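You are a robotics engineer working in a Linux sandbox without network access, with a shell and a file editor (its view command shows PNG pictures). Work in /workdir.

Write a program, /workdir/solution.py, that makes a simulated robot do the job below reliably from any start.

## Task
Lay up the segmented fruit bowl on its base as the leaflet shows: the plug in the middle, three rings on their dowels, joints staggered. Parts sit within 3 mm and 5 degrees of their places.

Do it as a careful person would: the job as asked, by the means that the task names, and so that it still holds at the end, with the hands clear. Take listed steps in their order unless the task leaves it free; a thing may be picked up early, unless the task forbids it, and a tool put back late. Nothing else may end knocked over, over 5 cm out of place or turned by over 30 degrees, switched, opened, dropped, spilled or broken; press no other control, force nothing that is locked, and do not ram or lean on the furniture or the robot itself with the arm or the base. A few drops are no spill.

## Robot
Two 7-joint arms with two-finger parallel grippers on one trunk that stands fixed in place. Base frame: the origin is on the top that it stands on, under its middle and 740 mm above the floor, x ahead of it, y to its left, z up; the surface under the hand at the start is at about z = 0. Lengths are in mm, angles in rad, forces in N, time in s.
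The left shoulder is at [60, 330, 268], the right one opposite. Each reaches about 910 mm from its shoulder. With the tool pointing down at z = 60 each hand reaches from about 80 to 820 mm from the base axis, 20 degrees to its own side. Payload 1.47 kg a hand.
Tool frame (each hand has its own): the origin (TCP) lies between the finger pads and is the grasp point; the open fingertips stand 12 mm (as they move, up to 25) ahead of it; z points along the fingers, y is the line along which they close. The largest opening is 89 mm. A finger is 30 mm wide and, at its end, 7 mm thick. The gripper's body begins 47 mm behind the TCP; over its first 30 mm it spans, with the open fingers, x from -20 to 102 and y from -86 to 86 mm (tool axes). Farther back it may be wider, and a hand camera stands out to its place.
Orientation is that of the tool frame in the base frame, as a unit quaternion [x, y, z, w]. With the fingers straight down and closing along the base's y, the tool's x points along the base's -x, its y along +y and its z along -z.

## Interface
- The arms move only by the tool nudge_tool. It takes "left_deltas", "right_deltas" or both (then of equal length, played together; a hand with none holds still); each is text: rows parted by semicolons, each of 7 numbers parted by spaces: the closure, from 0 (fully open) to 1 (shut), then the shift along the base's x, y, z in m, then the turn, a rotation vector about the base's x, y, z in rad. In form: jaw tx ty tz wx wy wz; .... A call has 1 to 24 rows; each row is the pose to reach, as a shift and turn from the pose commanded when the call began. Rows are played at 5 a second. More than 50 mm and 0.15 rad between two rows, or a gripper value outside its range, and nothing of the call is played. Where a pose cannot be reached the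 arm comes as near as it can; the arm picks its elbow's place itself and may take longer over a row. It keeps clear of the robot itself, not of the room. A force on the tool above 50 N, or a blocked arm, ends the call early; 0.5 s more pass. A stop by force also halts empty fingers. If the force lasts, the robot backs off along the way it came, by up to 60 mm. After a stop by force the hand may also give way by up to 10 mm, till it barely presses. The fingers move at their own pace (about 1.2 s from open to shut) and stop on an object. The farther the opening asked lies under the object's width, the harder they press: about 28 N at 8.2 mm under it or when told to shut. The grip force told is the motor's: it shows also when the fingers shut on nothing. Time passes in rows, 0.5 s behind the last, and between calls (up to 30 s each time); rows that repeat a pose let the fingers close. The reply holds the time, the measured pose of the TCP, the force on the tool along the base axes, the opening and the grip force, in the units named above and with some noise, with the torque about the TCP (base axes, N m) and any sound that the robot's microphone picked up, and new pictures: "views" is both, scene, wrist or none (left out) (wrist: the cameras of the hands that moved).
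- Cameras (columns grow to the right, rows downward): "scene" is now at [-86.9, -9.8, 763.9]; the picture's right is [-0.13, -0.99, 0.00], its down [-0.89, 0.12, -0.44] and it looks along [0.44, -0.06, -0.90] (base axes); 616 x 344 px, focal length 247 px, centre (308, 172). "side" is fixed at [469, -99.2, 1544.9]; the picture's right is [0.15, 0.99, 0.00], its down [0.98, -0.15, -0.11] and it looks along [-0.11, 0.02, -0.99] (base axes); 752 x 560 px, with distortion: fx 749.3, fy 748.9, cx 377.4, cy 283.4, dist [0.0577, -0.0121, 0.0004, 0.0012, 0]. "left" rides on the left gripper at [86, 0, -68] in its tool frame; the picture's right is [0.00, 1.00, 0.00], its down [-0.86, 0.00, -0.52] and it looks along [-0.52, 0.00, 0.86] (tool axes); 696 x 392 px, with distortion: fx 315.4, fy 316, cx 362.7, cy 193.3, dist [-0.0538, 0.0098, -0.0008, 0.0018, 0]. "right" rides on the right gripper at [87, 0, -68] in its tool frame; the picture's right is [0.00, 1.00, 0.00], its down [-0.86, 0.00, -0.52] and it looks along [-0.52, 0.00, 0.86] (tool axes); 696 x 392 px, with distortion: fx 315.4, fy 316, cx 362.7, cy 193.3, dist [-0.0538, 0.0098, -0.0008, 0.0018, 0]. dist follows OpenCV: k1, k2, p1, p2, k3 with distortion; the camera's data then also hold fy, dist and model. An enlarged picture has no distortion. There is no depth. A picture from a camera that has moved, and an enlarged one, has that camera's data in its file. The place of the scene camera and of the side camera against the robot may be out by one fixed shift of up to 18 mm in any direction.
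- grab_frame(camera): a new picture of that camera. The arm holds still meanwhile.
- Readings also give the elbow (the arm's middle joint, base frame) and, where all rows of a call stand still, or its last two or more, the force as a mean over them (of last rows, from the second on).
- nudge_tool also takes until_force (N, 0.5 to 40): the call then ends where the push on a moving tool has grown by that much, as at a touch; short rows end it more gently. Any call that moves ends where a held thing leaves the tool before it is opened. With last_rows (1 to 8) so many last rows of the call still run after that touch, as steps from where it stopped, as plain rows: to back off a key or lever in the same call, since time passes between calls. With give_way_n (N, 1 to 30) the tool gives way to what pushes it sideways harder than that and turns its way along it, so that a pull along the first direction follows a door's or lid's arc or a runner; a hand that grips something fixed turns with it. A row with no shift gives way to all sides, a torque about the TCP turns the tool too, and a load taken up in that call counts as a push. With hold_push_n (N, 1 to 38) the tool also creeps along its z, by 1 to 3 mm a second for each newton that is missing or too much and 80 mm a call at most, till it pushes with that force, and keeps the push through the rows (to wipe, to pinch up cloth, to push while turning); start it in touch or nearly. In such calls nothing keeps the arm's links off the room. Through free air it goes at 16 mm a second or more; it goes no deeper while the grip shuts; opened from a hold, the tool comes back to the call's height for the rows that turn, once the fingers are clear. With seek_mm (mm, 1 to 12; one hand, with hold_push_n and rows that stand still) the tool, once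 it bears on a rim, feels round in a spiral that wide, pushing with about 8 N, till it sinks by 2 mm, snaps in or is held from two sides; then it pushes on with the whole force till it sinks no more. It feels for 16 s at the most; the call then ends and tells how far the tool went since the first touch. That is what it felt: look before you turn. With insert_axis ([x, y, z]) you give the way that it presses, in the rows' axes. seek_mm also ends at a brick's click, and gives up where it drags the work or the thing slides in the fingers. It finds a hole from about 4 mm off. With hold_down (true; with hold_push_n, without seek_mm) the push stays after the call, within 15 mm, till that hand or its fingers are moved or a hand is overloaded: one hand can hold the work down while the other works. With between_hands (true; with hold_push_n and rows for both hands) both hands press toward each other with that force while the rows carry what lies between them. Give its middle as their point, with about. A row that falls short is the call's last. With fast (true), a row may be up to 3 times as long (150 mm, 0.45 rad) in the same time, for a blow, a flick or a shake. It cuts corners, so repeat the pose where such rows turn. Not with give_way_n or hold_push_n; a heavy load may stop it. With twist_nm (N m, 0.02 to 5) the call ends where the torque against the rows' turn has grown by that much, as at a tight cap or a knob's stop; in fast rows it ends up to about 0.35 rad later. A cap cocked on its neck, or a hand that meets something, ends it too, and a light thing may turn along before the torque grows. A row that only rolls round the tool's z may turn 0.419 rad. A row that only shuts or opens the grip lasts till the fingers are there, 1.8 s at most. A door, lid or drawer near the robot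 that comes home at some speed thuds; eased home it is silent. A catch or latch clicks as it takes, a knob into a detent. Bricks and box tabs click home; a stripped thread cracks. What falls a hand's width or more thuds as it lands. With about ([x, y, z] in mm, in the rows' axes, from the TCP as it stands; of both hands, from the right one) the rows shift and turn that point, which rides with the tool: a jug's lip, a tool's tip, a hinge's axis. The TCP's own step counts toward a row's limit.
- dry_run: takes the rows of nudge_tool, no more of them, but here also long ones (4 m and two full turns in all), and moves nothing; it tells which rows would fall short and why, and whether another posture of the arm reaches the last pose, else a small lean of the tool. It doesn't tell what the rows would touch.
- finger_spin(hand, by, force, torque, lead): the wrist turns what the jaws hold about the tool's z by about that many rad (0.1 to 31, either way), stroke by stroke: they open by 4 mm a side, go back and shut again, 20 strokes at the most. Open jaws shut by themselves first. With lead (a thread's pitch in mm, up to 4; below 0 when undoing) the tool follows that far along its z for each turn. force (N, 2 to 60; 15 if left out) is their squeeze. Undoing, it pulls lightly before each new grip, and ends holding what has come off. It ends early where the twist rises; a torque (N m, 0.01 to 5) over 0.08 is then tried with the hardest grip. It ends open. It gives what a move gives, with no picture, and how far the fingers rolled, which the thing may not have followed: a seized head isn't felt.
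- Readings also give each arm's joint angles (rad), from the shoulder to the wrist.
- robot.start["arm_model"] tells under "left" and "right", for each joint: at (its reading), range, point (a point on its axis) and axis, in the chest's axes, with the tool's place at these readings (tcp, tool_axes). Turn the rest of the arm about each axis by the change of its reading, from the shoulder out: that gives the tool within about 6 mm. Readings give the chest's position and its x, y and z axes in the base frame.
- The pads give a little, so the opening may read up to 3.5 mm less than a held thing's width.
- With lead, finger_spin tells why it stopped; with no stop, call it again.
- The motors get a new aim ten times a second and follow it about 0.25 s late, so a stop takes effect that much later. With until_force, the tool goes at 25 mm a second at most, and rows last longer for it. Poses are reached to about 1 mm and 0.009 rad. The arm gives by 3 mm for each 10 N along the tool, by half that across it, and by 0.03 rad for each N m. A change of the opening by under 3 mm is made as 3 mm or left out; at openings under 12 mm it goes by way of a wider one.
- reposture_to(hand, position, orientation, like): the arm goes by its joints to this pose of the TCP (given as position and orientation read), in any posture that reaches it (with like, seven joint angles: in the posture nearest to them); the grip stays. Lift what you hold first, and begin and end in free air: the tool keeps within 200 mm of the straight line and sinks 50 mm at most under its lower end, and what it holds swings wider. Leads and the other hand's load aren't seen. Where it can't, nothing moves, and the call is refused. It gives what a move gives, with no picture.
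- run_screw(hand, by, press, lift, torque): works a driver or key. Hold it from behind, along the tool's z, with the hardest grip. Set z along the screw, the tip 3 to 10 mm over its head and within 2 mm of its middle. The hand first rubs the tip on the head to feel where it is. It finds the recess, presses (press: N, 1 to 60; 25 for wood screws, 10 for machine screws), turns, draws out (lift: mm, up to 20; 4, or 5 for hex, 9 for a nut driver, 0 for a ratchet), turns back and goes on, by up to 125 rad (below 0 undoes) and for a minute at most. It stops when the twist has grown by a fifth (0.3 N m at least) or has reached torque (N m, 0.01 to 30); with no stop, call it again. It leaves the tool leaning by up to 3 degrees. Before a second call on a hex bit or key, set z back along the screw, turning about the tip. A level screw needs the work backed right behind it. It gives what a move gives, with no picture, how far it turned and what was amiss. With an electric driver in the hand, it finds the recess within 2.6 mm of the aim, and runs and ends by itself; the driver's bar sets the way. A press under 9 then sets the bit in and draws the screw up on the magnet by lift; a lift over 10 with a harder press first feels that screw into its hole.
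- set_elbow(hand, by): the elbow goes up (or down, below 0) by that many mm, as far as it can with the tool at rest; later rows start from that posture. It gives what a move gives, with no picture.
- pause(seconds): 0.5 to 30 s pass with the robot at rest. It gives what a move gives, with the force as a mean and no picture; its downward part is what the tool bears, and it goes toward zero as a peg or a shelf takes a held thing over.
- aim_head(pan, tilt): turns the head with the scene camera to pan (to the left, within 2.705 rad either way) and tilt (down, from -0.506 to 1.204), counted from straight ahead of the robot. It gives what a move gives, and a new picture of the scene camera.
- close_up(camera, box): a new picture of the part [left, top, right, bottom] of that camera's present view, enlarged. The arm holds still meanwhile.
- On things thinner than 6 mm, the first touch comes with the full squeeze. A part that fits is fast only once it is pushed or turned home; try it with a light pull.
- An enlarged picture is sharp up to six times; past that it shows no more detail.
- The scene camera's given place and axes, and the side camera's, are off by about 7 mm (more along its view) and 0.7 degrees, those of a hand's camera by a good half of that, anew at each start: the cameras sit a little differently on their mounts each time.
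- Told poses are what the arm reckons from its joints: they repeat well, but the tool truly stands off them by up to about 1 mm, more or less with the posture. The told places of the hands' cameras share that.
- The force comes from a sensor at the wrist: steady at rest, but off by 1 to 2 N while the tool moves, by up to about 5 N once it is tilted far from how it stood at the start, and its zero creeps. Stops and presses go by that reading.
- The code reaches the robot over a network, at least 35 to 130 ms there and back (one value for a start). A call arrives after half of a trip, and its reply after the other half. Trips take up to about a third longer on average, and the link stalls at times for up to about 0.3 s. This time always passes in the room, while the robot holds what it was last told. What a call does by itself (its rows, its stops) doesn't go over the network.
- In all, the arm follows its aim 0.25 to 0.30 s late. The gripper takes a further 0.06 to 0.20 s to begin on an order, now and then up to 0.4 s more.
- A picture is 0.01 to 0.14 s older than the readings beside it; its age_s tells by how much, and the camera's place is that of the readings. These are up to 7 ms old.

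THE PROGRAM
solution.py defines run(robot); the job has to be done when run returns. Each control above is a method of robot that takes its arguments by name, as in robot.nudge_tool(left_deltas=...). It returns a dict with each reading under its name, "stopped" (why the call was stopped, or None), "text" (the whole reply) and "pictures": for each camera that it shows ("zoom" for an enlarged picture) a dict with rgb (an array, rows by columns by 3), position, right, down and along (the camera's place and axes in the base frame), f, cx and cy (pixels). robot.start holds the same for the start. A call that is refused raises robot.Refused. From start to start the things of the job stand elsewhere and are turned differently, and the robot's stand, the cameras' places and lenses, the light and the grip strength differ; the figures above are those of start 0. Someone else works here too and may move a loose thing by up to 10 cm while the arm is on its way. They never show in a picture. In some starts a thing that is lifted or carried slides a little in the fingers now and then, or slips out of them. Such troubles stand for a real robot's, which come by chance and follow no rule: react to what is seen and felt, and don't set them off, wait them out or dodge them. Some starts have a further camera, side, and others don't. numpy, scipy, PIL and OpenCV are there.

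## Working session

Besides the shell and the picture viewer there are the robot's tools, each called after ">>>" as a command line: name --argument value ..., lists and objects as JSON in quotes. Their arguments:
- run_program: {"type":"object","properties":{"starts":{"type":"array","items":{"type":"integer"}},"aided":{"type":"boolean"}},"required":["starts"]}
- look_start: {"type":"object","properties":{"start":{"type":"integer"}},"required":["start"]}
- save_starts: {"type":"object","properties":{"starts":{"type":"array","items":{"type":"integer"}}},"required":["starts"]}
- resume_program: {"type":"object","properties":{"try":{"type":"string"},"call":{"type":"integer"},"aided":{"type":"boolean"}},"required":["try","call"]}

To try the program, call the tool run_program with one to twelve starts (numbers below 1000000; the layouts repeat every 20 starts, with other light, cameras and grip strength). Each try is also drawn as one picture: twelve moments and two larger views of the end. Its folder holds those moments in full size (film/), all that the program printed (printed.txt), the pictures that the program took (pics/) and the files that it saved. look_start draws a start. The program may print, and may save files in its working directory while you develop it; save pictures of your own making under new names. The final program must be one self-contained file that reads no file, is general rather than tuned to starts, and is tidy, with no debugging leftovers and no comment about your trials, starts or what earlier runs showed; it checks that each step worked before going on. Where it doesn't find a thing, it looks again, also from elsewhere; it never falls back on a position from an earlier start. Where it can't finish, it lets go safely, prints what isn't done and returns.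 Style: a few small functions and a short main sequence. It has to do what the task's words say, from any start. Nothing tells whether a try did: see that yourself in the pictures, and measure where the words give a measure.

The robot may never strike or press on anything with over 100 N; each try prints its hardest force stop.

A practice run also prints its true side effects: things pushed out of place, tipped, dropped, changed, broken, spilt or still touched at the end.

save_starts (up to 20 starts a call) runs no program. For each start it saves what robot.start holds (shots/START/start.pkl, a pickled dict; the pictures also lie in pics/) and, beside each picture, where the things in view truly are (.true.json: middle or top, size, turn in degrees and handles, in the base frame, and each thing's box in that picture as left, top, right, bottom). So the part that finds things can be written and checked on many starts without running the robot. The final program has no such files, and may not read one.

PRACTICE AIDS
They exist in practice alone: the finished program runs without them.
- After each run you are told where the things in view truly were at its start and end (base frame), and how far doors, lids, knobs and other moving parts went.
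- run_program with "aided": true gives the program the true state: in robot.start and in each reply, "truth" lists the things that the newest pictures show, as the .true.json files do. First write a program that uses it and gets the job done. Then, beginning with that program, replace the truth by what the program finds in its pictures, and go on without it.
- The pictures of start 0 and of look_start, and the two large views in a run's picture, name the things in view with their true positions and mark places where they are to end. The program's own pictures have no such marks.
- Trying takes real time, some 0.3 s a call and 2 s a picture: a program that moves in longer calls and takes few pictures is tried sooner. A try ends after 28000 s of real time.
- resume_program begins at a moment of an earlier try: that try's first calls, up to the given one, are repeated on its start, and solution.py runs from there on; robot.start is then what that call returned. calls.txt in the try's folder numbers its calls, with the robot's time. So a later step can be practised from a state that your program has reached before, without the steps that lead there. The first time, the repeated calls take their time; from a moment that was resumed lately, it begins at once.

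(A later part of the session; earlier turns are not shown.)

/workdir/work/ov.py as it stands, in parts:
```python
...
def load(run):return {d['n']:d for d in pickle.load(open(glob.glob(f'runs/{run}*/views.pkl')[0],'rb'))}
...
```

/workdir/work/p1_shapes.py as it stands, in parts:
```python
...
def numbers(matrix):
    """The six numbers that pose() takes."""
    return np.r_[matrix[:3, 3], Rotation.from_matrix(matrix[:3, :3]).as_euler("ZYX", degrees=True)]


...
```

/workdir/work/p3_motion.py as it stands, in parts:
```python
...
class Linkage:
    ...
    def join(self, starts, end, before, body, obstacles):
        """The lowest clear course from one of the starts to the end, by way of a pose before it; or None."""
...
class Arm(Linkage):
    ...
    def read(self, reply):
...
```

```bash
cd /workdir/work; cat p4_task.py; cat p5_debug.py
```

```text
# ---------------------------------------------------------------- the workshop

class Shop:
    """What is known of the bench, and the arms' ways over it."""

    def __init__(self, robot):
        self.robot, self.arms = robot, [Arm(robot, "left"), Arm(robot, "right")]
        self.base = Thing("base", np.eye(4))
        self.room = Room(self.base, [arm.foot for arm in self.arms])
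        self.leaflet, self.laid, self.loose, self.tried = None, [], [], []

    @property
    def bowl(self):
        return [self.base, *self.laid]

    def obstacles(self, arm=None, but=None):
        """All that is in the way of this arm, or of either, but one loose part."""
        arms = [other for other in self.arms if arm and other is not arm]
        return [self.room, self.leaflet, *arms, *self.bowl, *(part for part in self.loose if part is not but)]

    def seats(self, name):
        kind = KINDS[name]
        return [Thing(name, self.base.pose @ pose(z=kind.seat, yaw=kind.turn + 90 * index))
                for index in range(kind.count)]

    def free_seats(self, name):
        return [seat for seat in self.seats(name) if all(norm(seat.middle - part.middle) > 5 for part in self.laid)]

    def missing(self):
        names = [part.name for part in self.laid + self.loose + [arm.load for arm in self.arms if arm.load]]
        return [name for name in ORDER if names.count(name) < KINDS[name].count]

    def failures(self, hand):
        """How often something was tried in vain with the hand at about this pose."""
        return sum(norm(offset(hand, other)) < 12 for other in self.tried)

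    def go(self, arm, goal):
        arm.run(arm.travel(arm.course(), [goal], arm.body(), self.obstacles(arm)).legs)

    def tuck(self, arm):
        """Turn the elbow to where it has room; the hand stays."""
        obstacles = self.obstacles(arm)
        if arm.elbow_room(arm.course(), obstacles) < 40:
            with contextlib.suppress(Setback, IndexError):
                arm.run(arm.swing(arm.course(), arm.postures(arm.pose, obstacles)[0].joints, arm.body(), obstacles).legs)

    def park(self, arm):
        """Bring the arm to its own side of the bowl, high up."""
        place = np.array([470, self.base.pose[1, 3] + arm.sign * 400, 320])
        if norm(arm.pose[:3, 3] - place) > 45:
            self.tuck(arm)
            self.go(arm, pose(*place, bearing(place - arm.foot) + 180))

    def make_way(self, arm):
        """Get the other arm out of this one's way."""
        self.park(next(other for other in self.arms if other is not arm))

    def view(self, arm, target, turn, distance):
        """A picture of the target; turn is the hand's, from pointing away from the arm's foot."""
        self.make_way(arm)
        above = pose(*target, bearing(target - arm.foot) + turn)
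        self.go(arm, above @ pose(86 - 0.42 * distance, 0, 0.91 * distance - 68))
        return arm.look()

    def note(self, view):
        """Bring the loose parts up to date with a view."""
        blockers = [*self.bowl, self.leaflet]
        self.loose = [part for part in self.loose if view.shares(part, blockers)[1] < 0.15]
        for part in find_parts(view, blockers):
            rivals = [old for old in self.loose if old.overlaps(part)]
            if all(part.trust > old.trust - 0.3 for old in rivals):
                self.loose = [old for old in self.loose if old not in rivals] + [part]


def locate_base(shop):
    """Find the base roughly, in the pictures at hand or else by looking round."""
    def pictures():
        yield from (shop.robot.start["pictures"][camera] for camera in ("scene", "left", "right"))
        for arm in shop.arms:
            goal = pose(*arm.foot + (280, 0, 340), 180)
            arm.reposture(goal, arm.postures(goal, [shop.base])[0].joints)
        for pan in (0, 0.4, -0.4):
            yield shop.robot.aim_head(pan=pan, tilt=1.05)["pictures"]["scene"]

    base = next(filter(None, (find_base(View(picture)) for picture in pictures())), None)
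    if base is None:
        raise Stuck("the base was not found")
    shop.base.pose = base.pose
    shop.leaflet = Leaflet(pose(*base.pose[:2, 3]) @ pose(160), 1.6 * LEAFLET_WIDTH)


def calibrate_camera(shop, arm):
    """Look at the bare base from several sides, to place both it and the hand's camera exactly."""
    sightings = []
    for turn, distance in ((60, 330), (140, 230), (220, 220), (300, 330), (260, 280), (180, 260), (100, 280)):
        with contextlib.suppress(Setback):
            view = shop.view(arm, shop.base.pose[:3, 3] + (0, 0, 50), 180 + arm.sign * (turn - 180), distance)
            base = find_base(view, FREE)
            if base and norm(base.middle - shop.base.middle) < 60:
                sightings.append((view, base))
        if len(sightings) >= 4:
            trim, where, error = calibrate(sightings)
            if error < 1.2:
                arm.trim, shop.base.pose = trim, where
                return [View(view.picture, trim, *view.fingers) for view, _ in sightings]
    raise Stuck(f"the {arm.side} camera could not be set by the base")


def locate_leaflet(shop):
    for arm, turn in itertools.product(shop.arms[::-1], (55, 180, 305)):
        with contextlib.suppress(Setback):
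            view = shop.view(arm, shop.base.pose[:3, 3] + (70, 0, 0), 180 + arm.sign * (turn - 180), 440)
            leaflet = find_leaflet(view, shop.base)
            if leaflet:
                shop.leaflet = leaflet
                return view
    raise Stuck("the leaflet was not found")


def search(shop, near=None):
    """Look over the mat, from other sides in each round, till no part is missing."""
    middle = shop.base.pose[:3, 3] * (0, 1, 0)
    targets = [middle + (x, side * y, 0) for side in (-1, 1) for x, y in ((450, 330), (150, 420), (130, 130))]
    if near is not None:
        targets = [near * (1, 1, 0)] + sorted(targets, key=lambda target: norm(target - near))
    for turns, distance in (((180, 110, 250), 420), ((80, 280, 150), 330), ((280, 80, 210), 330)):
        for target in targets:
            if not shop.missing():
                return
            for arm, turn in itertools.product(sorted(shop.arms, key=lambda arm: norm(target - arm.foot)), turns):
                with contextlib.suppress(Setback):
                    shop.note(shop.view(arm, target, turn, distance))
                    break


def get_bearings(shop):
    """Find the base, set the hands' cameras by it, and find the leaflet and the parts."""
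    locate_base(shop)
    views = [view for arm in shop.arms for view in calibrate_camera(shop, arm)]
    for view in views + [locate_leaflet(shop)]:
        shop.note(view)
    search(shop)


# ---------------------------------------------------------------- choosing

# where a held part waits, from its place: outward, to pass between its neighbours, and up
OUTWARD, OVER_RING, OVER_DOWELS = 3, 50, DOWEL_HEIGHT + 2.5


def over(place, height):
    return place.pose @ pose(OUTWARD if place.kind.inner else 0, 0, height)


def pick_course(shop, arm, grasp):
    """The imagined course that takes a part off the mat. Its last legs: in, out from under the rim, up."""
    hand, obstacles = grasp.part.pose @ grasp.grip.pose, shop.obstacles(arm, grasp.part)
    course = arm.travel(arm.course(), [hand @ pose(z=HOVER), hand], hand_hull(grasp.opening), obstacles)
    lifted = arm.straight(course, shifted(hand, grasp.pull), laden(grasp.grip), obstacles, 1)
    lifted = arm.straight(lifted, shifted(lifted.pose, (0, 0, 45)), laden(grasp.grip), obstacles, 1)
    return lifted._replace(legs=course.legs[:-1])


def set_courses(shop, arm, course, grip, places, obstacles):
    """Those places that a held part can be brought to, each with the legs to well over it."""
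    def strain(place):
        hand = place.pose @ grip.pose
        turn = (numbers(hand)[3] - bearing(hand[:3, 3] - arm.foot)) % 360
        return abs(turn - 180) // 110 + shop.failures(hand)

    places = sorted([place for place in places if 200 < norm(place.middle - arm.foot) < 700][:40], key=strain)[:12]
    errands = [[over(place, height) @ grip.pose for height in (OVER_RING, OVER_DOWELS)] for place in places]
    for number, found in arm.travels(course._replace(legs=[]), errands, laden(grip), obstacles):
        yield places[number], found.legs[:-1]


def seat_places(shop, name):
    seats = shop.free_seats(name)
    return [slid(seat, angle) for seat in seats for angle in range(0, 360, 40)] if name == "plug" else seats


def spare_places(shop, part):
    """Roomy places on the mat, from which the part will be easy to take later; best first."""
    base, others = shop.base.pose[:3, 3], shop.obstacles(but=part) + shop.seats("large")
    middles = lattice(range(150, 600, 30), base[1] + np.arange(-480, 481, 30), (0,))
    reach = np.min([norm(middles - arm.foot, axis=1) for arm in shop.arms], 0)
    middles = middles[(reach < 560) & (norm(middles - base, axis=1) > 215)
                      & (clearance(middles[:, None] + [(0, 0, 100), (0, 0, 200)], others[:2]) > 150)]
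    shape, places = Thing(part.name, pose(-part.pivot[0])), []
    for yaw in range(0, 360, 45):
        gaps = clearance(middles[:, None] + moved(pose(yaw=yaw), shape.face() - (0, 0, 10)), others)
        places += [(norm(middle - part.middle) / 20 - min(gap, 65), pose(*middle, yaw) @ shape.pose)
                   for middle, gap in zip(middles, gaps) if gap > 30]
    return [Thing(part.name, where) for _, where in sorted(places, key=lambda place: place[0])[:400]]


def choose(shop, parts, places, square):
    """The best arm and grasp for bringing one of the parts to one of the places, or None."""
    options = [(grasp.cost + abs(norm(part.middle - arm.foot) - 400) / 150
                + 4 * shop.failures(part.pose @ grasp.grip.pose), arm, grasp)
               for part in parts for grasp in grasps(part, shop.obstacles(but=part), shop.base.middle, square)
               for arm in shop.arms if norm(part.middle - arm.foot) < 880]
    for _, arm, grasp in sorted(options, key=lambda option: option[0]):
        with contextlib.suppress(Setback):
            course = pick_course(shop, arm, grasp)
            if any(set_courses(shop, arm, course, grasp.grip, places, shop.obstacles(arm, grasp.part))):
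                return arm, grasp._replace(grip=grasp.grip._replace(square=square)), course.legs
    return None


def hemmed_in(shop, part):
    """Whether the growing bowl would keep the hands from taking this part when its turn comes."""
    if part.name == "plug" or norm(part.middle - shop.base.middle) > 220:
        return False
    rings = [seat for name in ORDER[:ORDER.index(part.name) + 1] for seat in shop.seats(name)]
    return not any(grasps(part, [shop.room, shop.leaflet, shop.base, *rings], shop.base.middle, True))


def choices(shop, name):
    """What to pick up next, best first: to clear the bowl's way, to lay, or to bring within easy reach."""
    parts = [part for part in shop.loose if part.name == name]
    for part in shop.loose:
        if hemmed_in(shop, part):
            yield choose(shop, [part], spare_places(shop, part), False)
    yield choose(shop, parts, seat_places(shop, name), True)
    neighbours = [other for other in shop.loose
                  if other not in parts and any(norm(other.middle - part.middle) < 130 for part in parts)]
    for part in parts + neighbours:
        yield choose(shop, [part], spare_places(shop, part), False)


# ---------------------------------------------------------------- handling

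def look_closely(shop, arm, part):
    """The part as it lies under the hand now."""
    part.trust = -np.inf
    shop.note(arm.look())
    shop.loose = [other for other in shop.loose if other is not part]
    for other in shop.loose:
        if other.name == part.name and norm(other.middle - part.middle) < 10:
            return other
    raise Setback(f"a {part.name} part is not where it was")


def between_fingers(shop, arm, part):
    """Whether the part still lies where the open fingers have come down; corrects its pose."""
    seen = fit(arm.look(), [part], LYING if part.kind.inner else STANDING, shop.bowl[:1], (2.5, 1.5, 1))
    if seen.support < 0.5 or norm(Thing(part.name, seen.pose).middle - part.middle) > 3:
        return False
    part.pose = seen.pose
    return True


def take(shop, arm, grasp, legs):
    """Go over the part, look at it again, and pick it up."""
    shop.tried.append(grasp.part.pose @ grasp.grip.pose)
    arm.grip(grasp.opening)
    arm.run(legs)
    part = look_closely(shop, arm, grasp.part)
    hand = part.pose @ grasp.grip.pose
    arm.straight(arm.course(), hand, arm.body(), shop.obstacles(arm, part), 1.5)
    if not arm.allows(hand):
        raise Setback("the robot is in its own way")
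    arm.move(hand @ pose(z=HOVER - 25))
    if arm.feel(hand) and between_fingers(shop, arm, part):
        arm.grip(0)
        if -4.5 < arm.opening - grasp.grip.width < 2:
            shop.loose.remove(part)
            arm.load = grasp.grip._replace(pose=inv(part.pose) @ arm.pose)
            if grasp.pull.any():
                arm.feel(shifted(arm.pose, grasp.pull + (0, 0, 0.5)))
            arm.feel(shifted(arm.pose, (0, 0, 45)), 15)
            return
        arm.grip(grasp.opening)
    arm.move(hand @ pose(z=HOVER))
    look_closely(shop, arm, part)
    raise Setback(f"a {part.name} part was not gripped")


def carry(shop, arm, places):
    """Bring the held part to just over the best of the places. Gives that place, or None."""
    for place, legs in set_courses(shop, arm, arm.course(), arm.load, places, shop.obstacles(arm)):
        shop.tried.append(place.pose @ arm.load.pose)
        arm.run(legs)
        return place
    return None


def release(arm):
    arm.load = None
    arm.grip(arm.opening + 13)
    arm.move(arm.pose @ pose(z=55))


def put_down(shop, arm):
    """Put the held part on a roomy place of the mat."""
    place = carry(shop, arm, spare_places(shop, Thing(arm.load.name, arm.pose @ inv(arm.load.pose))))
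    if place is None:
        raise Stuck("there is no place to put a part down")
    arm.feel(place.pose @ pose(z=-3) @ arm.load.pose, 5, 4)
    place.pose = pose(*(arm.pose @ inv(arm.load.pose))[:2, 3], 0, numbers(place.pose)[3])
    shop.loose.append(place if place.kind.inner else slid(place, -numbers(place.pose)[3]))
    release(arm)


def sight(shop, arm, seat):
    """The seat as one picture of both the held part and the bowl shows it; renews the grip's pose."""
    view, part = arm.look(), Thing(seat.name, arm.pose @ inv(arm.load.pose))
    held = fit_held(view, part, arm.pose @ pose(z=-16), shop.bowl[-3:])
    below = shop.bowl[-8:]
    bowl = fit(view, below, STEADY, [Thing(seat.name, held.pose)], (3, 2, 1.5, 1, 1))
    if min(held.support, bowl.support) < 0.4:
        raise Setback(f"a {seat.name} part and its seat do not show well enough")
    arm.load = arm.load._replace(pose=inv(held.pose) @ arm.pose)
    return Thing(seat.name, bowl.pose @ inv(below[0].pose) @ seat.pose)


def insert(shop, arm, seat):
    """Lower the held part onto its seat. Gives how high it stands there, or None if it is not in."""
    target = sight(shop, arm, seat)
    arm.feel(over(target, OVER_DOWELS) @ arm.load.pose, 6)
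    target = sight(shop, arm, seat)
    arm.feel(target.pose @ pose(z=OVER_DOWELS) @ arm.load.pose, 6)
    arm.feel(target.pose @ pose(z=-2) @ arm.load.pose, 12, 1.5)
    target = sight(shop, arm, seat)
    misses = moved(inv(target.pose) @ arm.pose @ inv(arm.load.pose), seat.mouths) - seat.mouths
    height = misses[:, 2].mean()
    depth = DOWEL_HEIGHT if seat.kind.inner else KINDS["base"].height - seat.kind.seat
    entered = height < depth - 1.3 and np.ptp(misses[:, 2]) < 2.5 and norm(misses[:, :2], axis=1).max() < 2.2
    return height if entered else None


def press_home(arm, seat):
    """Press a part that sits tight down with the shut fingers. Gives how high it is then felt to stand."""
    spot = seat.mouths.mean(0) + (4 if seat.kind.inner else 0, 0, seat.kind.height + tip_reach(0))
    home = pose(*moved(seat.pose, spot), numbers(arm.pose)[3])
    arm.move(home @ pose(z=22))
    arm.grip(0)
    for force in (28, 38, 38, None):
        arm.feel(home @ pose(z=-5), 4, 2)
        height = arm.pose[2, 3] - home[2, 3]
        if height < 1.2 or force is None:
            break
        arm.press(force)
        arm.move(arm.pose @ pose(z=25))
    arm.move(home @ pose(z=55))
    return height


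def seated(shop, view, seat):
    """Whether the view shows a part on this seat."""
    others = [thing for thing in shop.bowl[-8:] if thing is not seat]
    return fit(view, [seat], STEADY, others, (2.5, 1.5, 1)).support > 0.5


def lay(shop, arm):
    """Put the held part on a free seat. Tells whether there was a way to one."""
    seat = carry(shop, arm, seat_places(shop, arm.load.name))
    if seat is None:
        return False
    for _ in range(4):
        height = insert(shop, arm, seat)
        if height is not None:
            release(arm)
            shop.laid.append(seat)
            if height > 1.2 and press_home(arm, seat) > 2:
                raise Stuck(f"a {seat.name} part does not go all the way down")
            seated(shop, arm.look(), seat)
            return True
        arm.feel(shifted(arm.pose, (0, 0, seat.pose[2, 3] + 36 - (arm.pose @ inv(arm.load.pose))[2, 3])), 25)
    return False


def advance(shop, name):
    """One step toward the next part of this kind lying on its seat."""
    for arm in shop.arms:
        if arm.load:
            if not (arm.load.square and lay(shop, arm)):
                put_down(shop, arm)
            return
    for arm in shop.arms:
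        shop.park(arm)
    choice = next(filter(None, choices(shop, name)), None)
    if choice is None:
        raise Stuck(f"no {name} part was found within reach")
    take(shop, *choice)


def lay_all(shop, name):
    for _ in range(50):
        if not shop.free_seats(name):
            return
        try:
            advance(shop, name)
        except Setback as setback:
            print(setback)
            if not any(arm.load for arm in shop.arms):
                search(shop, min((arm.pose[:3, 3] for arm in shop.arms), key=lambda place: place[2]))
    raise Stuck(f"the {name} parts could not be laid")


def run(robot):
    shop = Shop(robot)
    try:
        get_bearings(shop)
        for name in ORDER:
            lay_all(shop, name)
    except Stuck as trouble:
        print("Not done:", trouble)
    for arm in shop.arms:
        with contextlib.suppress(Setback):
            shop.park(arm)


# ---- development hooks (not part of the final program)
import time as _time, pickle as _pickle
np.set_printoptions(precision=1, suppress=True, linewidth=200)
_S = dict(n=0, t=0, views=[], t0=_time.time())
def _log(*a): print('[%4.0f|%4.0f]' % (_S['t'], _time.time() - _S['t0']), *a)
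_read = Arm.read
def read(self, reply):
    _S['t'] = reply['time_s']; _S['f'] = np.array(reply[self.side + '_ft_force'])
    _S['text'] = reply['text']
    try: ok = _read(self, reply)
    except Setback: _log('   LOST', numbers(self.pose), self.opening, 'after %.1f s' % (_S['t'] - _S.get('lift', [0])[0]), _S.get('lift')); raise
    if reply['stopped'] and 'as much as was asked' not in reply['stopped']: _log('   stop', self.side, str(reply['stopped']).replace('the force on the tool changed by as much as was asked','touch').split(';')[0][:110], numbers(self.pose), _S['f'])
    elif 'fell short' in reply['text'] or 'fall short' in reply['text']: _log('   short', reply['text'][:200])
    if 'heard' in reply['text'] or 'sound' in reply['text'].lower():
        _log('   sound', [l for l in reply['text'].split('\n') if 'heard' in l or 'sound' in l.lower()][:1])
    return ok
Arm.read = read
_look = Arm.look
def look(self):
    v = _look(self); _S['n'] += 1; v.n = _S['n']
    _S['views'].append(dict(n=v.n, picture={**v.picture, 'rgb': cv2.imencode('.png', v.picture['rgb'])[1]}, trim=self.trim, hand=self.pose, opening=self.opening, side=self.side,
                            base=_S['shop'].base.pose, laid=[(p.name, p.pose) for p in _S['shop'].laid],
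                            held=self.load and (self.load.name, inv(self.load.pose)), leaflet=_S['shop'].leaflet.pose))
    return v
Arm.look = look
_allows = Arm.allows
def allows(self, goal):
    ok = _allows(self, goal)
    if not ok: _log('   dry run refuses', self.side, numbers(goal))
    return ok
Arm.allows = allows
_reposture = Arm.reposture
def reposture(self, goal, joints):
    n = len(_S.get('moves', [])); j = self.joints; _reposture(self, goal, joints)
    if len(_S.get('moves', [])) > n: _log('   REFUSED', self.side, numbers(goal), (j * 10).round(), (joints * 10).round(), 'then off by %.0f' % norm(offset(self.pose, goal)))
    elif abs(joints - self.joints).max() > 0.4: _log('   joints differ', self.side, (joints * 10).round(), (self.joints * 10).round())
Arm.reposture = reposture
_seated = seated
def seated(shop, view, seat):
    r = _seated(shop, view, seat)
    if not r or _S['sup'] < 0.7: _log('   seated?', view.n, r, '%.2f' % _S['sup'])
    return r
_between = between_fingers
def between_fingers(shop, arm, part):
    m = part.middle; r = _between(shop, arm, part)
    if not r or _S['sup'] < 0.65 or norm(part.middle - m) > 1.5: _log('   between', _S['n'], r, '%.2f' % _S['sup'], part.middle - m)
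    return r
_take = take
def take(shop, arm, *a):
    _take(shop, arm, *a); _S['lift'] = (_S['t'], arm.pose[:3, 3])
_init = Shop.__init__
def init(self, robot): _S['shop'] = self; _init(self, robot)
Shop.__init__ = init
_note = Shop.note
def note(self, view):
    _note(self, view)
    if VERBOSE and self.missing() and self.laid: _log(' note', getattr(view, 'n', ''), len(self.loose), 'missing', self.missing())
Shop.note = note
_calibrate = calibrate
def calibrate(s):
    r = _calibrate(s); _log('calib', len(s), offset(np.eye(4), r[0]).round(2).tolist(), numbers(r[1])[[0, 1, 3]], 'err %.2f' % r[2]); return r
_bearings = get_bearings
def get_bearings(shop):
    _bearings(shop); _log('bearings: views', _S['n'], 'leaflet', numbers(shop.leaflet.pose)[[0, 1, 3]], 'missing', shop.missing(),
                          ' '.join(f'{p.name[0]}{p.middle[:2].round().astype(int).tolist()}' for p in shop.loose) if VERBOSE else len(shop.loose))
_choose = choose
def choose(shop, parts, places, square):
    t = _time.time(); r = _choose(shop, parts, places, square)
    if r:
        a, g, _ = r
        _S['n_lay'] = _S.get('n_lay', 0) + 1
        _log('LAY' if square else 'FETCH', g.part.name, g.part.middle[:2].round(), a.side, 'phi %.0f lean %.0f w %.0f open %d pull %.0f cost %.1f' % (
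            bearing(g.grip.pose[:3, 3]), numbers(g.grip.pose)[4], g.grip.width, g.opening, norm(g.pull), g.cost), '%.1fs' % (_time.time() - t))
    else: _log('no choice', [(p.name, p.middle[:2].round()) for p in parts], square, '%.1fs' % (_time.time() - t))
    return r
_fit = fit
def fit(view, things, freedom, *a, **k):
    r = _fit(view, things, freedom, *a, **k); _S['sup'] = r.support
    if VERBOSE and freedom is STEADY and r.support < 0.65:
        f = things[0].pose @ pose(*things[0].pivot)
        _log('   fit', getattr(view, 'n', ''), things[0].name, numbers(inv(f) @ r.pose @ pose(*things[0].pivot)), '%.2f' % r.support, r.count)
    return r
_fit_held = fit_held
def fit_held(view, part, pads, blockers):
    r = _fit_held(view, part, pads, blockers); d = numbers(inv(pads) @ r.pose @ inv(part.pose) @ pads)
    if abs(d).max() > 2.5 or r.support < 0.68: _log('   held', view.n, part.name, d, '%.2f' % r.support, r.count)
    return r
_follow = Arm.follow
def follow(self, poses, **k):
    j, p = self.joints, self.pose
    r = _follow(self, poses, **k)
    _S.setdefault('moves', []).append((self.side, j, p, poses, self.joints, self.pose, r))
    if not r and not k: _log('   joints', (j * 10).round(), (self.joints * 10).round(), 'elbow', self.chain(self.joints)[1][3])
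    return r
Arm.follow = follow
_insert = insert
def insert(shop, arm, seat):
    r = _insert(shop, arm, seat)
    m = pose(*seat.pivot)
    if r is None or r > 1.2: _log('  insert', r and round(r, 1), seat.middle.round(), numbers(inv(seat.pose @ m) @ arm.pose @ inv(arm.load.pose) @ m), _S['f'], 'w', arm.opening)
    return r
_press_home = press_home
def press_home(arm, seat):
    r = _press_home(arm, seat); _log('  pressed %.1f' % r); return r
_run = run
def run(robot):
    try: _run(robot)
    finally:
        _log('end: laid', len(_S['shop'].laid), 'pictures', _S['n'], [l for l in _S['text'].split('\n') if 'hardest' in l])
        print(' ' * 2600)
        _log('end: laid', len(_S['shop'].laid), 'picks', _S.get('n_lay'), [l for l in _S['text'].split('\n') if 'hardest' in l])
        if SAVE: _pickle.dump(_S['views'], open('views.pkl', 'wb')); _pickle.dump((robot.start, _S['moves']), open('moves.pkl', 'wb'))
VERBOSE, SAVE = True, True
```

```bash
cd /workdir; ls; ls runs 2>/dev/null | tail -30; cat work/rep.py; cat work/ov.py; cat work/mv.py; cat work/mock.py
```

```text
pics
runs
shots
solution.py
start0
work
002_start17
003_start0
004_start0
005_start3
006_start1
007_start18
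008_start18
009_start18
010_start18
011_start18
012_start0
013_start10
014_start1
014_start11
014_start3
014_start7
015_start1
016_start1
017_start0
017_start1
017_start11
017_start12
017_start2
017_start3
017_start4
017_start5
017_start8
017_start9
# summary of runs: python3 rep.py 017 [maxlines]
import glob,sys,re
for d in sorted(glob.glob(f'/workdir/runs/{sys.argv[1]}*')):
    L=[l.rstrip() for l in open(d+'/printed.txt') if l.strip()]
    out=[]
    for l in L:
        if re.search(r'LAY.*cost [0-4]\.|calib 4.*err 0|no choice.*True|end: laid \d+ pictures|bearings.*missing \[\]|seated\? \d+ True|fit \d+ plug',l):continue
        m=re.search(r'pressed (-?[\d.]+)',l)
        if m and -1.5<float(m[1])<1.2:continue
        if re.search(r'insert \d',l):continue
        l=re.sub(r'\|\s*\d+\]',']',l);l=re.sub(r' +',' ',l)
        if not out or out[-1]!=l:out.append(l[:170])
    n=int(sys.argv[2]) if len(sys.argv)>2 else 14
    print('==',d.split('/')[-1]);print('\n'.join(out if len(out)<=n else out[:n-3]+['...']+out[-3:]))
# overlay: python3 work/ov.py rundir n1 n2 ...   (crop x2 about the grip)
exec(open('work/p1_shapes.py').read()+open('work/p2_vision.py').read());exec(open('work/common.py').read())
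def load(run):return {d['n']:d for d in pickle.load(open(glob.glob(f'runs/{run}*/views.pkl')[0],'rb'))}
def mk(d):
    if d['picture']['rgb'].ndim<3:d['picture']['rgb']=cv2.imdecode(d['picture']['rgb'],1)
    v=View(d['picture'],d['trim'],Fingers(d['hand'],d['opening']))
    bowl=[Thing('base',d['base'])]+[Thing(*x) for x in d['laid']]
    held=[Thing(d['held'][0],d['hand']@d['held'][1])] if d['held'] else []
    return v,bowl,held
def show(v,groups,box=(130,90,600,392),k=2):
    im=cv2.resize(v.picture['rgb'][box[1]:box[3],box[0]:box[2],::-1],None,fx=k,fy=k,interpolation=cv2.INTER_CUBIC)
    al=[t for g,_ in groups for t in g]
    for g,c in groups:
        for t in g:
            p,_=t.edges(v.eye);p=p[v.shows(p,al)]
            for q in ((v.project(p)-box[:2]+0.5)*k-0.5).round().astype(int):
                if 0<=q[0]<im.shape[1] and 0<=q[1]<im.shape[0]: im[q[1]:q[1]+2,q[0]:q[0]+2]=c
    return im
def grid(ims,cols=2):
    while len(ims)%cols:ims.append(0*ims[0])
    cv2.imwrite('work/a.png',np.vstack([np.hstack(ims[i:i+cols]) for i in range(0,len(ims),cols)]))
if __name__=='__main__':
    D=load(sys.argv[1]);ims=[]
    for n in sys.argv[2:]:
        v,bowl,held=mk(D[abs(int(n))]);ims.append(show(v,[(bowl,(255,80,0)),(held,(0,255,0))] if int(n)>0 else []))
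    grid(ims)
exec(''.join(open(f'/workdir/work/{f}.py').read() for f in('p1_shapes','p2_vision','p3_motion','common')))
np.set_printoptions(precision=1,suppress=True,linewidth=200)
start,moves=pickle.load(open(glob.glob(f'/workdir/runs/{sys.argv[1]}/moves.pkl')[0],'rb'));n=0
for side,j0,p0,poses,j1,p1,ok in moves:
    if norm(offset(p1,poses[-1]))>4 and ok:
        print(side[0],len(poses),numbers(p0),'->',numbers(poses[-1]),'got',numbers(p1),j0,j1);n+=1
        if n>=int(sys.argv[2]):break
# kinematic mock: planner and task logic with perfect sight
exec(''.join(open(f'/workdir/work/{f}.py').read() for f in('p1_shapes','p2_vision','p3_motion','p4_task','common')))
np.set_printoptions(precision=0,suppress=True,linewidth=200)
class Refused(Exception):pass
class Mock:
    Refused=Refused
    def __init__(s,start):
        s.start=start;s.a={n:Arm(s,n) for n in('left','right')};s.t=0;s.w={n:88.9 for n in s.a};s.width=0;s.dev=s.sink=0
    def reply(s):
        o={'stopped':None,'text':''}
        for n,a in s.a.items():
            P=a.chain(a.joints)[0]@FLIP;o.update({n+'_position':P[:3,3],n+'_orientation':Rotation.from_matrix(P[:3,:3]).as_quat(),n+'_joint angles':a.joints,n+'_grip_width':s.w[n]})
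        return o
    def ik(s,a,j,g):
        for _ in range(30):
            h,p,ax=a.chain(j);m=offset(h,g)*(1,1,1,3.5,3.5,3.5)
            if norm(m)<.1:break
            J=np.hstack([np.cross(ax,h[:3,3]-p),200*ax]);j=j+J@np.linalg.solve(J.T@J+20*np.eye(6),m*min(1,40/norm(m)))
        return j
    def nudge_tool(s,views=None,**k):
        n='left' if 'left_deltas' in k else 'right';a=s.a[n];P=a.chain(a.joints)[0];last=np.zeros(6)
        for r in k[n+'_deltas'].split(';'):
            r=np.array(r.split(),float);d=np.r_[r[1:4]*1000,np.degrees(r[4:])]
            assert norm((d-last)[:3])<50 and norm((d-last)[3:])<8.59,(d,last);last=d
            g=shifted(twist(d)@shifted(P,-P[:3,3]),P[:3,3]);a.joints=s.ik(a,a.joints,g);s.t+=.2
        s.t+=.6;s.w[n]=max(88.9*(1-r[0]),s.width if r[0]==1 else 0);return s.reply()
    def dry_run(s,**k):return {'text':''}
    def reposture_to(s,hand,position,orientation,like):
        a=s.a[hand];like=np.array(like);H=a.chain(np.linspace(a.joints,like,15))[0][:,:3,3];u=H[-1]-H[0];t=np.clip((H-H[0])@u/(u@u+1e-9),0,1)
        s.dev=max(s.dev,norm(H-H[0]-t[:,None]*u,axis=1).max());s.sink=max(s.sink,min(H[0,2],H[-1,2])-H[:,2].min())
        s.t+=.8+abs(like-a.joints).max()/.9;a.joints=like;return s.reply()
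Arm.look=lambda s:None
Shop.note=lambda s,v:None
def look_closely(shop,arm,part):return part
def seated(*a):return True
def between_fingers(*a):return True
def sight(shop,arm,seat):return seat
def insert(shop,arm,seat):
    arm.move(seat.pose@arm.load.pose);return 0
_take=take
def take(shop,arm,g,legs):
    shop.robot.width=g.grip.width
    if not g.grip.square or g.cost>2:LOG.append('%s %s%s %s phi%.0f lean%.0f w%.0f o%d p%.0f c%.1f'%('lay' if g.grip.square else 'FETCH',g.part.name,g.part.middle[:2],arm.side[0],bearing(g.grip.pose[:3,3]),numbers(g.grip.pose)[4],g.grip.width,g.opening,norm(g.pull),g.cost))
    _take(shop,arm,g,legs)
def get_bearings(shop):
    shop.base.pose=pose(*BASE);shop.leaflet=Leaflet(shop.base.pose@pose(160),672);bad=0
    for arm in shop.arms:
        for turn,dist in ((60,330),(140,230),(220,220),(300,330)):
            try:shop.view(arm,shop.base.pose[:3,3]+(0,0,50),180+arm.sign*(turn-180),dist)
            except Setback as e:LOG.append(f'calib {arm.side} {turn} {e}')
    try:shop.view(arm,shop.base.pose[:3,3]+(70,0,0),305,440)
    except Setback as e:LOG.append(f'leaf {e}')
    shop.leaflet=LEAF;shop.loose=list(PARTS)
if __name__=='__main__':
  for s in map(int,sys.argv[1:]):
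    LOG=[];t0=time.time();PARTS,LEAF=truth(s);LEAF.width+=8;BASE=BASES[s]
    r=Mock(pickle.load(open(f'/workdir/shots/{s}/start.pkl','rb')));run(r)
    print(s,'cpu %.0f robot %.0f dev %.0f sink %.0f'%(time.time()-t0,r.t,r.dev,r.sink),'; '.join(LOG),flush=True)
```

```bash
cd /workdir; grep -v '^ *$' runs/017_start0/printed.txt | cut -c1-200 | head -20; grep -v '^ *$' runs/017_start1/printed.txt | cut -c1-200 | head -20; ls runs/017_start0; cat runs/017_start0/calls.txt | cut -c1-160 | tail -32
```

```text
[  15|  16] calib 4 [0.08, -2.52, -5.7, 0.11, -0.01, 0.14] [350.  -93.1   0. ] err 0.24
[  29|  31] calib 4 [-0.83, 0.54, -0.96, -0.21, 0.03, -0.34] [349.5 -92.7   0.1] err 0.44
[  63| 122] bearings: views 14 leaflet [534.5 -92.7   0. ] missing [] s[215, 18] m[548, -479] s[552, -350] s[204, -403] p[210, -213] l[61, -174] m[419, -217] l[384, -440] l[493, 372] l[578, 188] s[278
[  66| 125] FETCH medium [ 419. -217.] right phi 0 lean 0 w 38 open 52 pull 0 cost 0.0 1.4s
[  78| 134]    between 16 True 0.57 [ 0.6  0.2 -0. ]
[  98| 149] FETCH medium [441. -60.] right phi -24 lean 0 w 38 open 52 pull 15 cost 3.0 1.2s
a medium part is not where it was
[ 115| 165] FETCH medium [439. -61.] right phi -24 lean 0 w 38 open 52 pull 15 cost 3.0 2.9s
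[ 150| 192] LAY plug [ 210. -213.] left phi 0 lean 0 w 30 open 44 pull 0 cost 0.0 0.5s
[ 163| 200]    between 22 True 0.64 [ 0.2 -0.1 -0. ]
[ 178| 214]   insert 6.5 [349. -93.  56.] [ 1.2 -1.4  6.1 -0.  -0.3 -0. ] [ 0.2 -0.2  0.2] w 29.9
[ 201| 231]   pressed 8.4
Not done: a plug part does not go all the way down
[ 203| 232] end: laid 1 pictures 25 []
[ 203| 232] end: laid 1 picks 4 []
[  15|  15] calib 4 [-1.63, -2.53, 1.04, 0.1, -0.37, -0.08] [ 350.1 -193.3   -0.1] err 0.28
[  30|  29] calib 4 [-3.68, 1.34, -5.8, 0.05, -0.46, 0.17] [ 349.5 -193.3    0.2] err 0.31
[  35| 104] bearings: views 9 leaflet [ 514.5 -253.3    4.5] missing [] p[249, -19] m[427, -564] s[105, 28] l[343, -17] s[357, -388] m[161, -165] s[400, 209] m[303, 201] m[455, 13] l[203, -383] l[578,
[  52| 112] LAY plug [249. -19.] left phi 0 lean 0 w 30 open 44 pull 0 cost 0.0 0.7s
[  64| 122]    between 11 False 0.21 [0. 0. 0.]
a plug part is not where it was
[  71| 129] LAY plug [221. -83.] left phi 0 lean 0 w 30 open 44 pull 0 cost 0.0 1.8s
[  80| 137]    between 14 True 0.57 [ 0.1 -0.  -0. ]
[  94| 150]   insert 5.8 [ 350. -193.   56.] [ 1.9  0.7  5.7 -0.   0.5 -0.1] [-0.1  1.   0.4] w 29.9
[ 117| 166]   pressed 5.9
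Not done: a plug part does not go all the way down
[ 120| 168] end: laid 1 pictures 17 []
[ 120| 168] end: laid 1 picks 2 []
calls.txt
film
film.png
moves.pkl
pics
printed.txt
solution.py
views.pkl
91 158.9 s dry_run
92 159.7 s nudge_tool
93 162.9 s nudge_tool
94 162.9 s grab_frame
95 164.8 s nudge_tool
96 167.4 s nudge_tool
97 168.6 s nudge_tool
98 169.7 s nudge_tool
99 171.4 s reposture_to
100 172.2 s nudge_tool
101 172.3 s grab_frame
102 174.4 s nudge_tool
103 174.5 s grab_frame
104 175.3 s nudge_tool
105 178.1 s nudge_tool
106 178.2 s grab_frame
107 179.9 s nudge_tool
108 181.1 s nudge_tool
109 181.9 s nudge_tool
110 183.7 s nudge_tool
111 186.1 s nudge_tool
112 188.3 s nudge_tool
113 189.1 s nudge_tool
114 191.1 s nudge_tool
115 193.3 s nudge_tool
116 194.1 s nudge_tool
117 195.6 s nudge_tool
118 197.8 s nudge_tool
119 198.6 s nudge_tool
120 200.2 s nudge_tool
121 201.2 s nudge_tool
122 203.2 s reposture_to
```

```bash
cd /workdir; cat > work/mv2.py <<'E'
exec(''.join(open(f'/workdir/work/{f}.py').read() for f in('p1_shapes','p2_vision','p3_motion','common')))
np.set_printoptions(precision=1,suppress=True,linewidth=200)
start,moves=pickle.load(open(glob.glob(f'/workdir/runs/{sys.argv[1]}/moves.pkl')[0],'rb'))
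a,b=int(sys.argv[2]),int(sys.argv[3]) if len(sys.argv)>3 else None
for side,j0,p0,poses,j1,p1,ok in moves[a:b]:
    print(side[0],len(poses),'->',numbers(poses[-1])[:3],'got',numbers(p1),ok)
E
python3 work/mv2.py 017_start0 -19; python3 work/ov.py 017_start0 23 24 25 -25
```

```text
l 1 -> [349.2 -92.6 129.7] got [ 349.3  -93.   129.3 -179.5   -0.3   -0. ] True
l 7 -> [351.5 -93.1  95.7] got [351.4 -92.9  95.6 179.8  -1.4   0.3] True
l 1 -> [351.8 -93.   95.7] got [351.3 -92.9  95.6 179.8  -1.4   0.3] True
l 11 -> [351.7 -93.   79.2] got [352.6 -93.9  87.6 179.8  -1.4   0.3] False
l 3 -> [352.6 -93.9  87.6] got [352.6 -92.8  87.5 179.8  -1.4   0.3] True
l 2 -> [353.9 -92.5 142.5] got [353.4 -93.1 143.1 179.8  -1.4   0.3] True
l 1 -> [349.5 -92.7 115.4] got [349.4 -92.  115.5 179.9  -0.3   0. ] True
l 3 -> [349.4 -92.  115.5] got [349.  -92.8 115.  179.4  -0.3   0. ] True
l 14 -> [349.5 -92.7  88.4] got [350.3 -93.1 103.2 179.9  -0.3   0. ] False
l 8 -> [350.3 -93.1 103.2] got [351.1 -94.3 102.4 179.8   0.5  -0. ] True
l 1 -> [350.9 -94.3 127.4] got [349.5 -92.3 111.5 179.8   0.1  -0.2] True
l 12 -> [349.5 -92.7  88.4] got [349.8 -93.  103.3 179.8   0.1  -0.2] False
l 8 -> [349.8 -93.  103.3] got [353.6 -96.3 101.3 179.9   0.9   0.2] True
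l 1 -> [353.2 -96.2 126.3] got [349.4 -92.1 103.3 179.8   0.1  -0.2] True
l 8 -> [349.5 -92.7  88.4] got [349.5 -92.2 101.8 179.8   0.1  -0.2] False
l 8 -> [349.5 -92.2 101.8] got [351.1 -93.8 101.2 180.    0.6   0. ] True
l 1 -> [350.9 -93.8 126.2] got [348.7 -92.5 105.7 179.8   0.    0.1] True
l 9 -> [349.5 -92.7  88.4] got [349.3 -93.  101.8 179.8   0.    0. ] False
l 2 -> [349.5 -92.7 148.4] got [348.9 -92.2 148.2 179.8   0.    0.1] True
```

View /workdir/work/a.png

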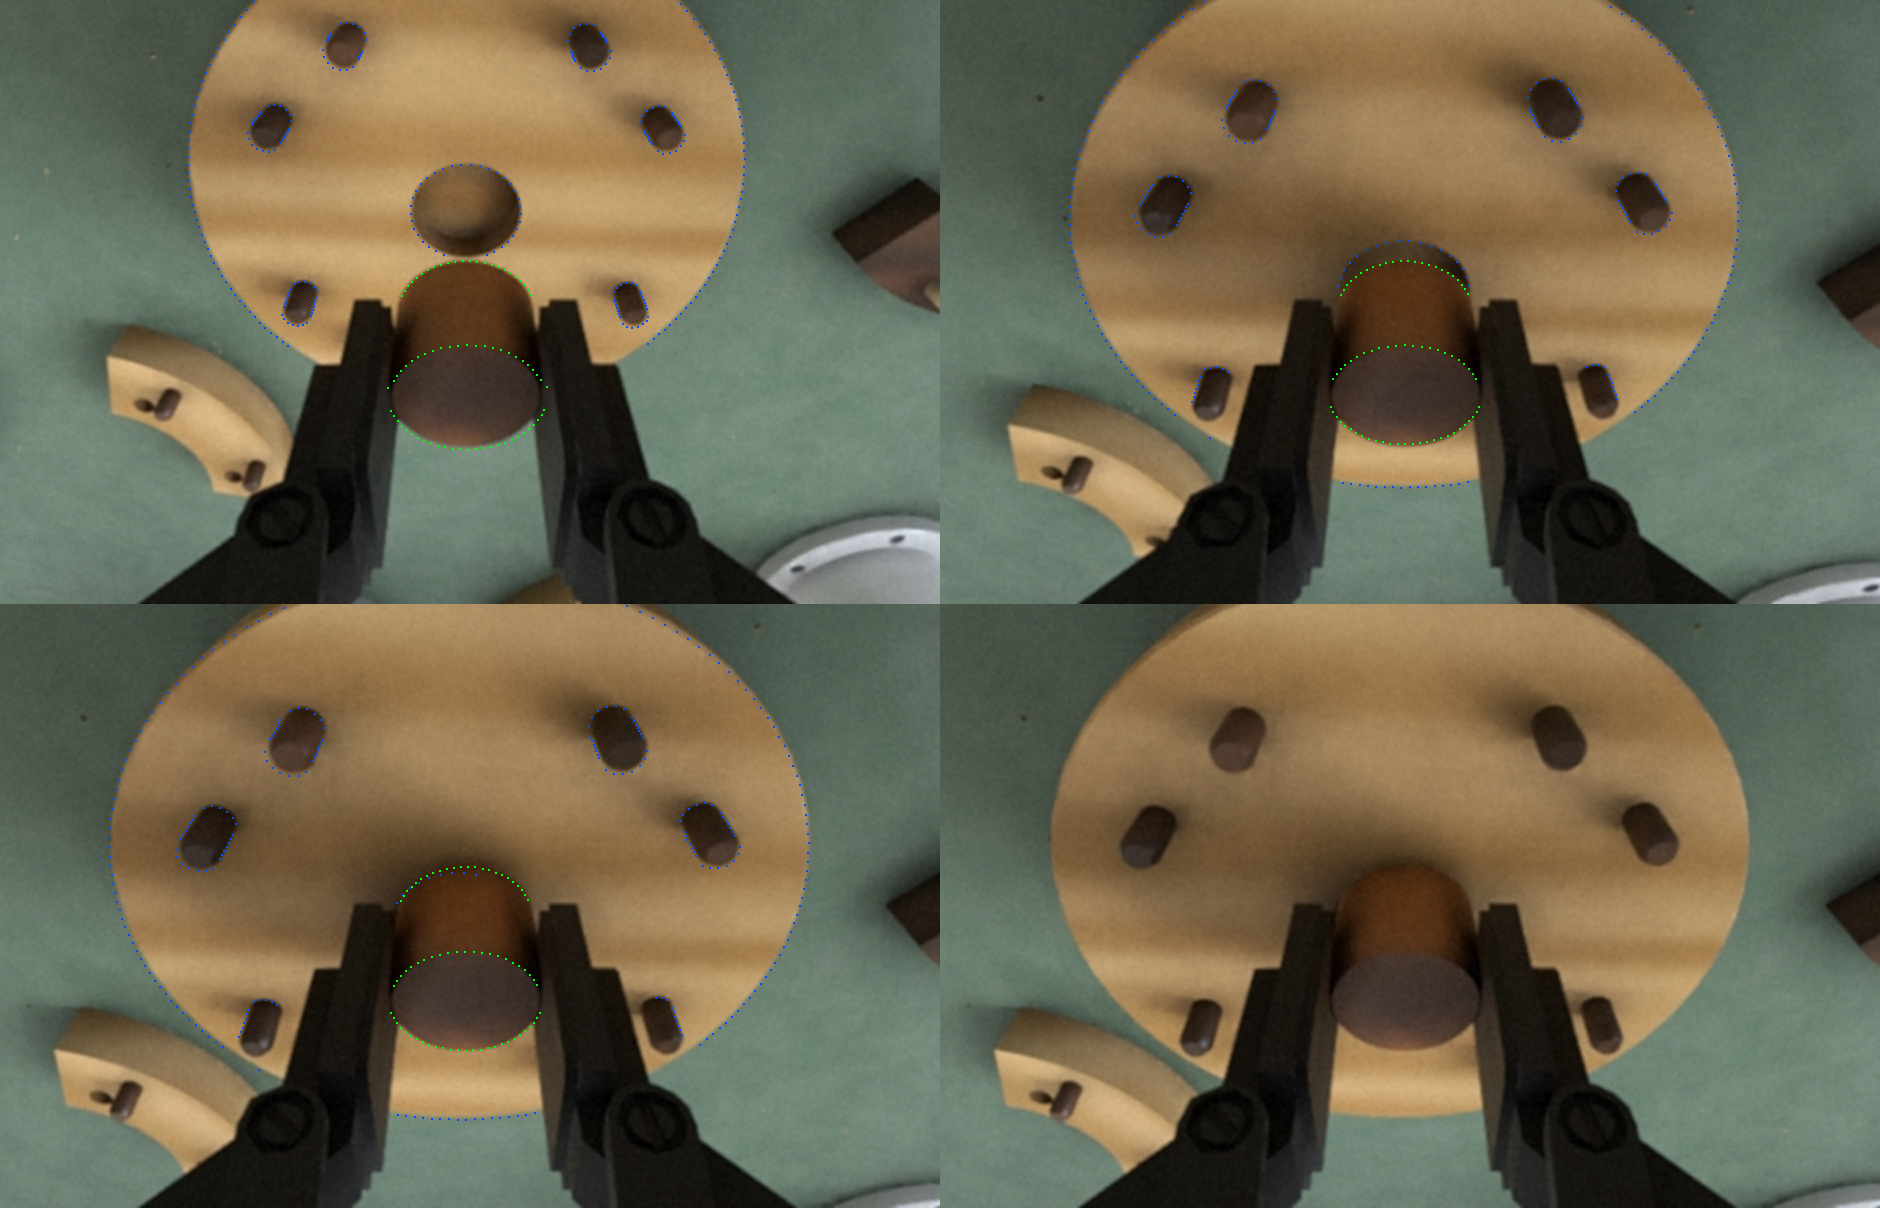

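```bash
cd /workdir; for d in runs/01[3-7]*; do echo "$(basename $d): $(grep -A6 'LAY plug' $d/printed.txt | grep -E 'insert|pressed|stop' | head -3| sed 's/\[ *[0-9]*| *[0-9]*\]//; s/  */ /g' | tr '\n' ';' | cut -c1-220)"; done; grep -h -i -A3 "plug" shots/0/pics/*scene*.true.json | head -30
```

```text
013_start10:  stop right stopped in row 12 (right hand): touch [350.9 107.3 84.7 160.7 -1.4 0.6] [0.1 0.3 0.3];
014_start1:  insert 6.3 [ 350. -193. 56.] [ 1.2 -0.1 6.1 -0.4 -0. 0.3] [-0.3 1.2 0.2] w 29.9; pressed 0.6;
014_start11:  insert 4.0 [349. 107. 56.] [ 1.9 1.5 3.6 -0.1 -0.2 0.2] [0.3 0. 0.1] w 29.6; pressed -2.5;
014_start3:  insert 2.8 [349. -93. 56.] [ 0.8 -0.6 2.3 -0.1 -0.5 0.2] [ 1.1 2.9 -2.4] w 30.0; pressed -0.7;
014_start7:  insert 6.3 [350. 107. 56.] [ 0.6 0.3 5.2 0.2 -0.3 0.1] [ 0. -0.3 0.1] w 29.5; pressed -1.6;
015_start1: 
016_start1: 
017_start0:  insert 6.5 [349. -93. 56.] [ 1.2 -1.4 6.1 -0. -0.3 -0. ] [ 0.2 -0.2 0.2] w 29.9; pressed 8.4;
017_start1:  insert 5.8 [ 350. -193. 56.] [ 1.9 0.7 5.7 -0. 0.5 -0.1] [-0.1 1. 0.4] w 29.9; pressed 5.9;
017_start11:  insert 3.7 [349. 107. 56.] [ 1.8 1.1 3.2 -0. -0.1 0.1] [ 0. 0. -3.1] w 29.6; pressed -1.4;
017_start12:  insert 4.6 [ 300. -144. 56.] [1.8 1. 4.6 0.2 0.4 0.1] [ 0.6 1.1 -3. ] w 29.5; pressed -1.6;
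017_start2:  insert 6.6 [349. 107. 56.] [ 0.6 -0.5 6.3 0.3 0.2 0.1] [-0.7 -0.5 0.3] w 30.0; pressed -0.5;
017_start3:  insert 2.7 [349. -93. 56.] [ 1.3 -0.5 2.4 0.2 0. 0.3] [ 0.6 0.1 -1.1] w 30.0; pressed -0.8;
017_start4:  insert 2.8 [300. 56. 56.] [ 0.8 0.7 2.1 0. -0.3 0. ] [-5.5 -1.3 10.3] w 29.7; pressed -0.9;
017_start5:  insert None [351. 106. 56.] [ 4.5 0.3 2.9 0.1 0.6 -0.2] [-2.5 1.3 0.6] w 29.6; insert 5.9 [351. 106. 56.] [1.4 0.2 5.6 0. 0.3 0. ] [-2.3 -0.4 0.6] w 29.6; pressed -2.5;
017_start8:  insert None [350. 107. 56.] [-0.1 0.8 6.9 -1.4 -0.3 0.8] [-0.4 0.2 0.4] w 29.5; insert 2.5 [350. 107. 56.] [-0.2 0.7 2.2 -0.3 0.2 -0.4] [-4.1 3. 9.8] w 29.5; pressed -0.5;
017_start9:  insert 9.2 [413. 6. 62.] [ 0.4 0. 9.5 -0. 0.1 -0.4] [-0.3 -0.6 0.3] w 37.6; pressed -0.6;
{"time_s": 0.0, "things": [{"name": "yew plug", "centre": [212.0, -213.0, 13.0], "size": [30.0, 30.0, 25.0], "yaw": -13.0, "tilt": 0, "foot_top_z": [0.0, 25.0], "box": [354, 177, 364, 188]}, {"name": "small birch segment", "centre": [213.0, 23.0, 16.0], "size": [48.0, 113.0, 32.0], "yaw": -59.0, "tilt": 0, "foot_top_z": [0.0, 32.0], "box": [277, 178, 300, 205]}, {"name": "small birch segment", "centre": [272.0, 319.0, 16.0], "size": [48.0, 113.0, 32.0], "yaw": -22.0, "tilt": 0, "foot_top_z": [0.0, 32.0], "box": [181, 179, 214, 197]}, {"name": "small birch segment", "centre": [211.0, -404.0, 16.0], "size": [48.0, 113.0, 32.0], "yaw": 179.0, "tilt": 0, "foot_top_z": [0.0, 32.0], "box": [397, 173, 410, 183]}, {"name": "small birch segment", "centre": [552.0, -357.0, 16.0], "size": [48.0, 113.0, 32.0], "yaw": 79.0, "tilt": 0, "foot_top_z": [0.0, 32.0], "box": [368, 88, 382, 113]}, {"name": "medium walnut segment", "centre": [204.0, 180.0, 16.0], "size": [53.0, 135.0, 32.0], "yaw": -117.0, "tilt": 0, "foot_top_z":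 [0.0, 32.0], "box": [226, 182, 251, 221]}, {"name": "medium walnut segment", "centre": [449.0, -62.0, 16.0], "size": [53.0, 135.0, 32.0], "yaw": 172.0, "tilt": 0, "foot_top_z": [0.0, 32.0], "box": [286, 123, 322, 137]}, {"name": "medium walnut segment", "centre": [426.0, -226.0, 16.0], "size": [53.0, 135.0, 32.0], "yaw": 120.0, "tilt": 0, "foot_top_z": [0.0, 32.0], "box": [337, 117, 363, 143]}, {"name": "medium walnut segment", "centre": [558.0, -482.0, 16.0], "size": [53.0, 135.0, 32.0], "yaw": 168.0, "tilt": 0, "foot_top_z": [0.0, 32.0], "box": [387, 88, 423, 103]}, {"name": "large birch segment", "centre": [587.0, 196.0, 10.0], "size": [54.0, 152.0, 20.0], "yaw": -110.0, "tilt": 0, "foot_top_z": [0.0, 20.0], "box": [222, 93, 243, 126]}, {"name": "large birch segment", "centre": [493.0, 383.0, 10.0], "size": [54.0, 152.0, 20.0], "yaw": -88.0, "tilt": 0, "foot_top_z": [0.0, 20.0], "box": [174, 118, 192, 154]}, {"name": "large birch segment", "centre": [52.0, -179.0, 10.0], "size": [54.0, 152.0, 20.0], "yaw": 23.0, "tilt": 0, "foot_top_z": [0.0, 20.0], "box": [340, 218, 382, 249]}, {"name": "large birch segment", "centre": [397.0, -442.0, 10.0], "size": [54.0, 152.0, 20.0], "yaw": 177.0, "tilt": 0, "foot_top_z": [0.0, 20.0], "box": [387, 121, 429, 137]}, {"name": "bowl leaflet", "centre": [629.0, -93.0, 133.0], "size": [420.0, 193.0, 265.0], "yaw": -90.0, "tilt": 0, "foot_top_z": [0.0, 265.0], "box": [237, 17, 367, 119]}]}
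```

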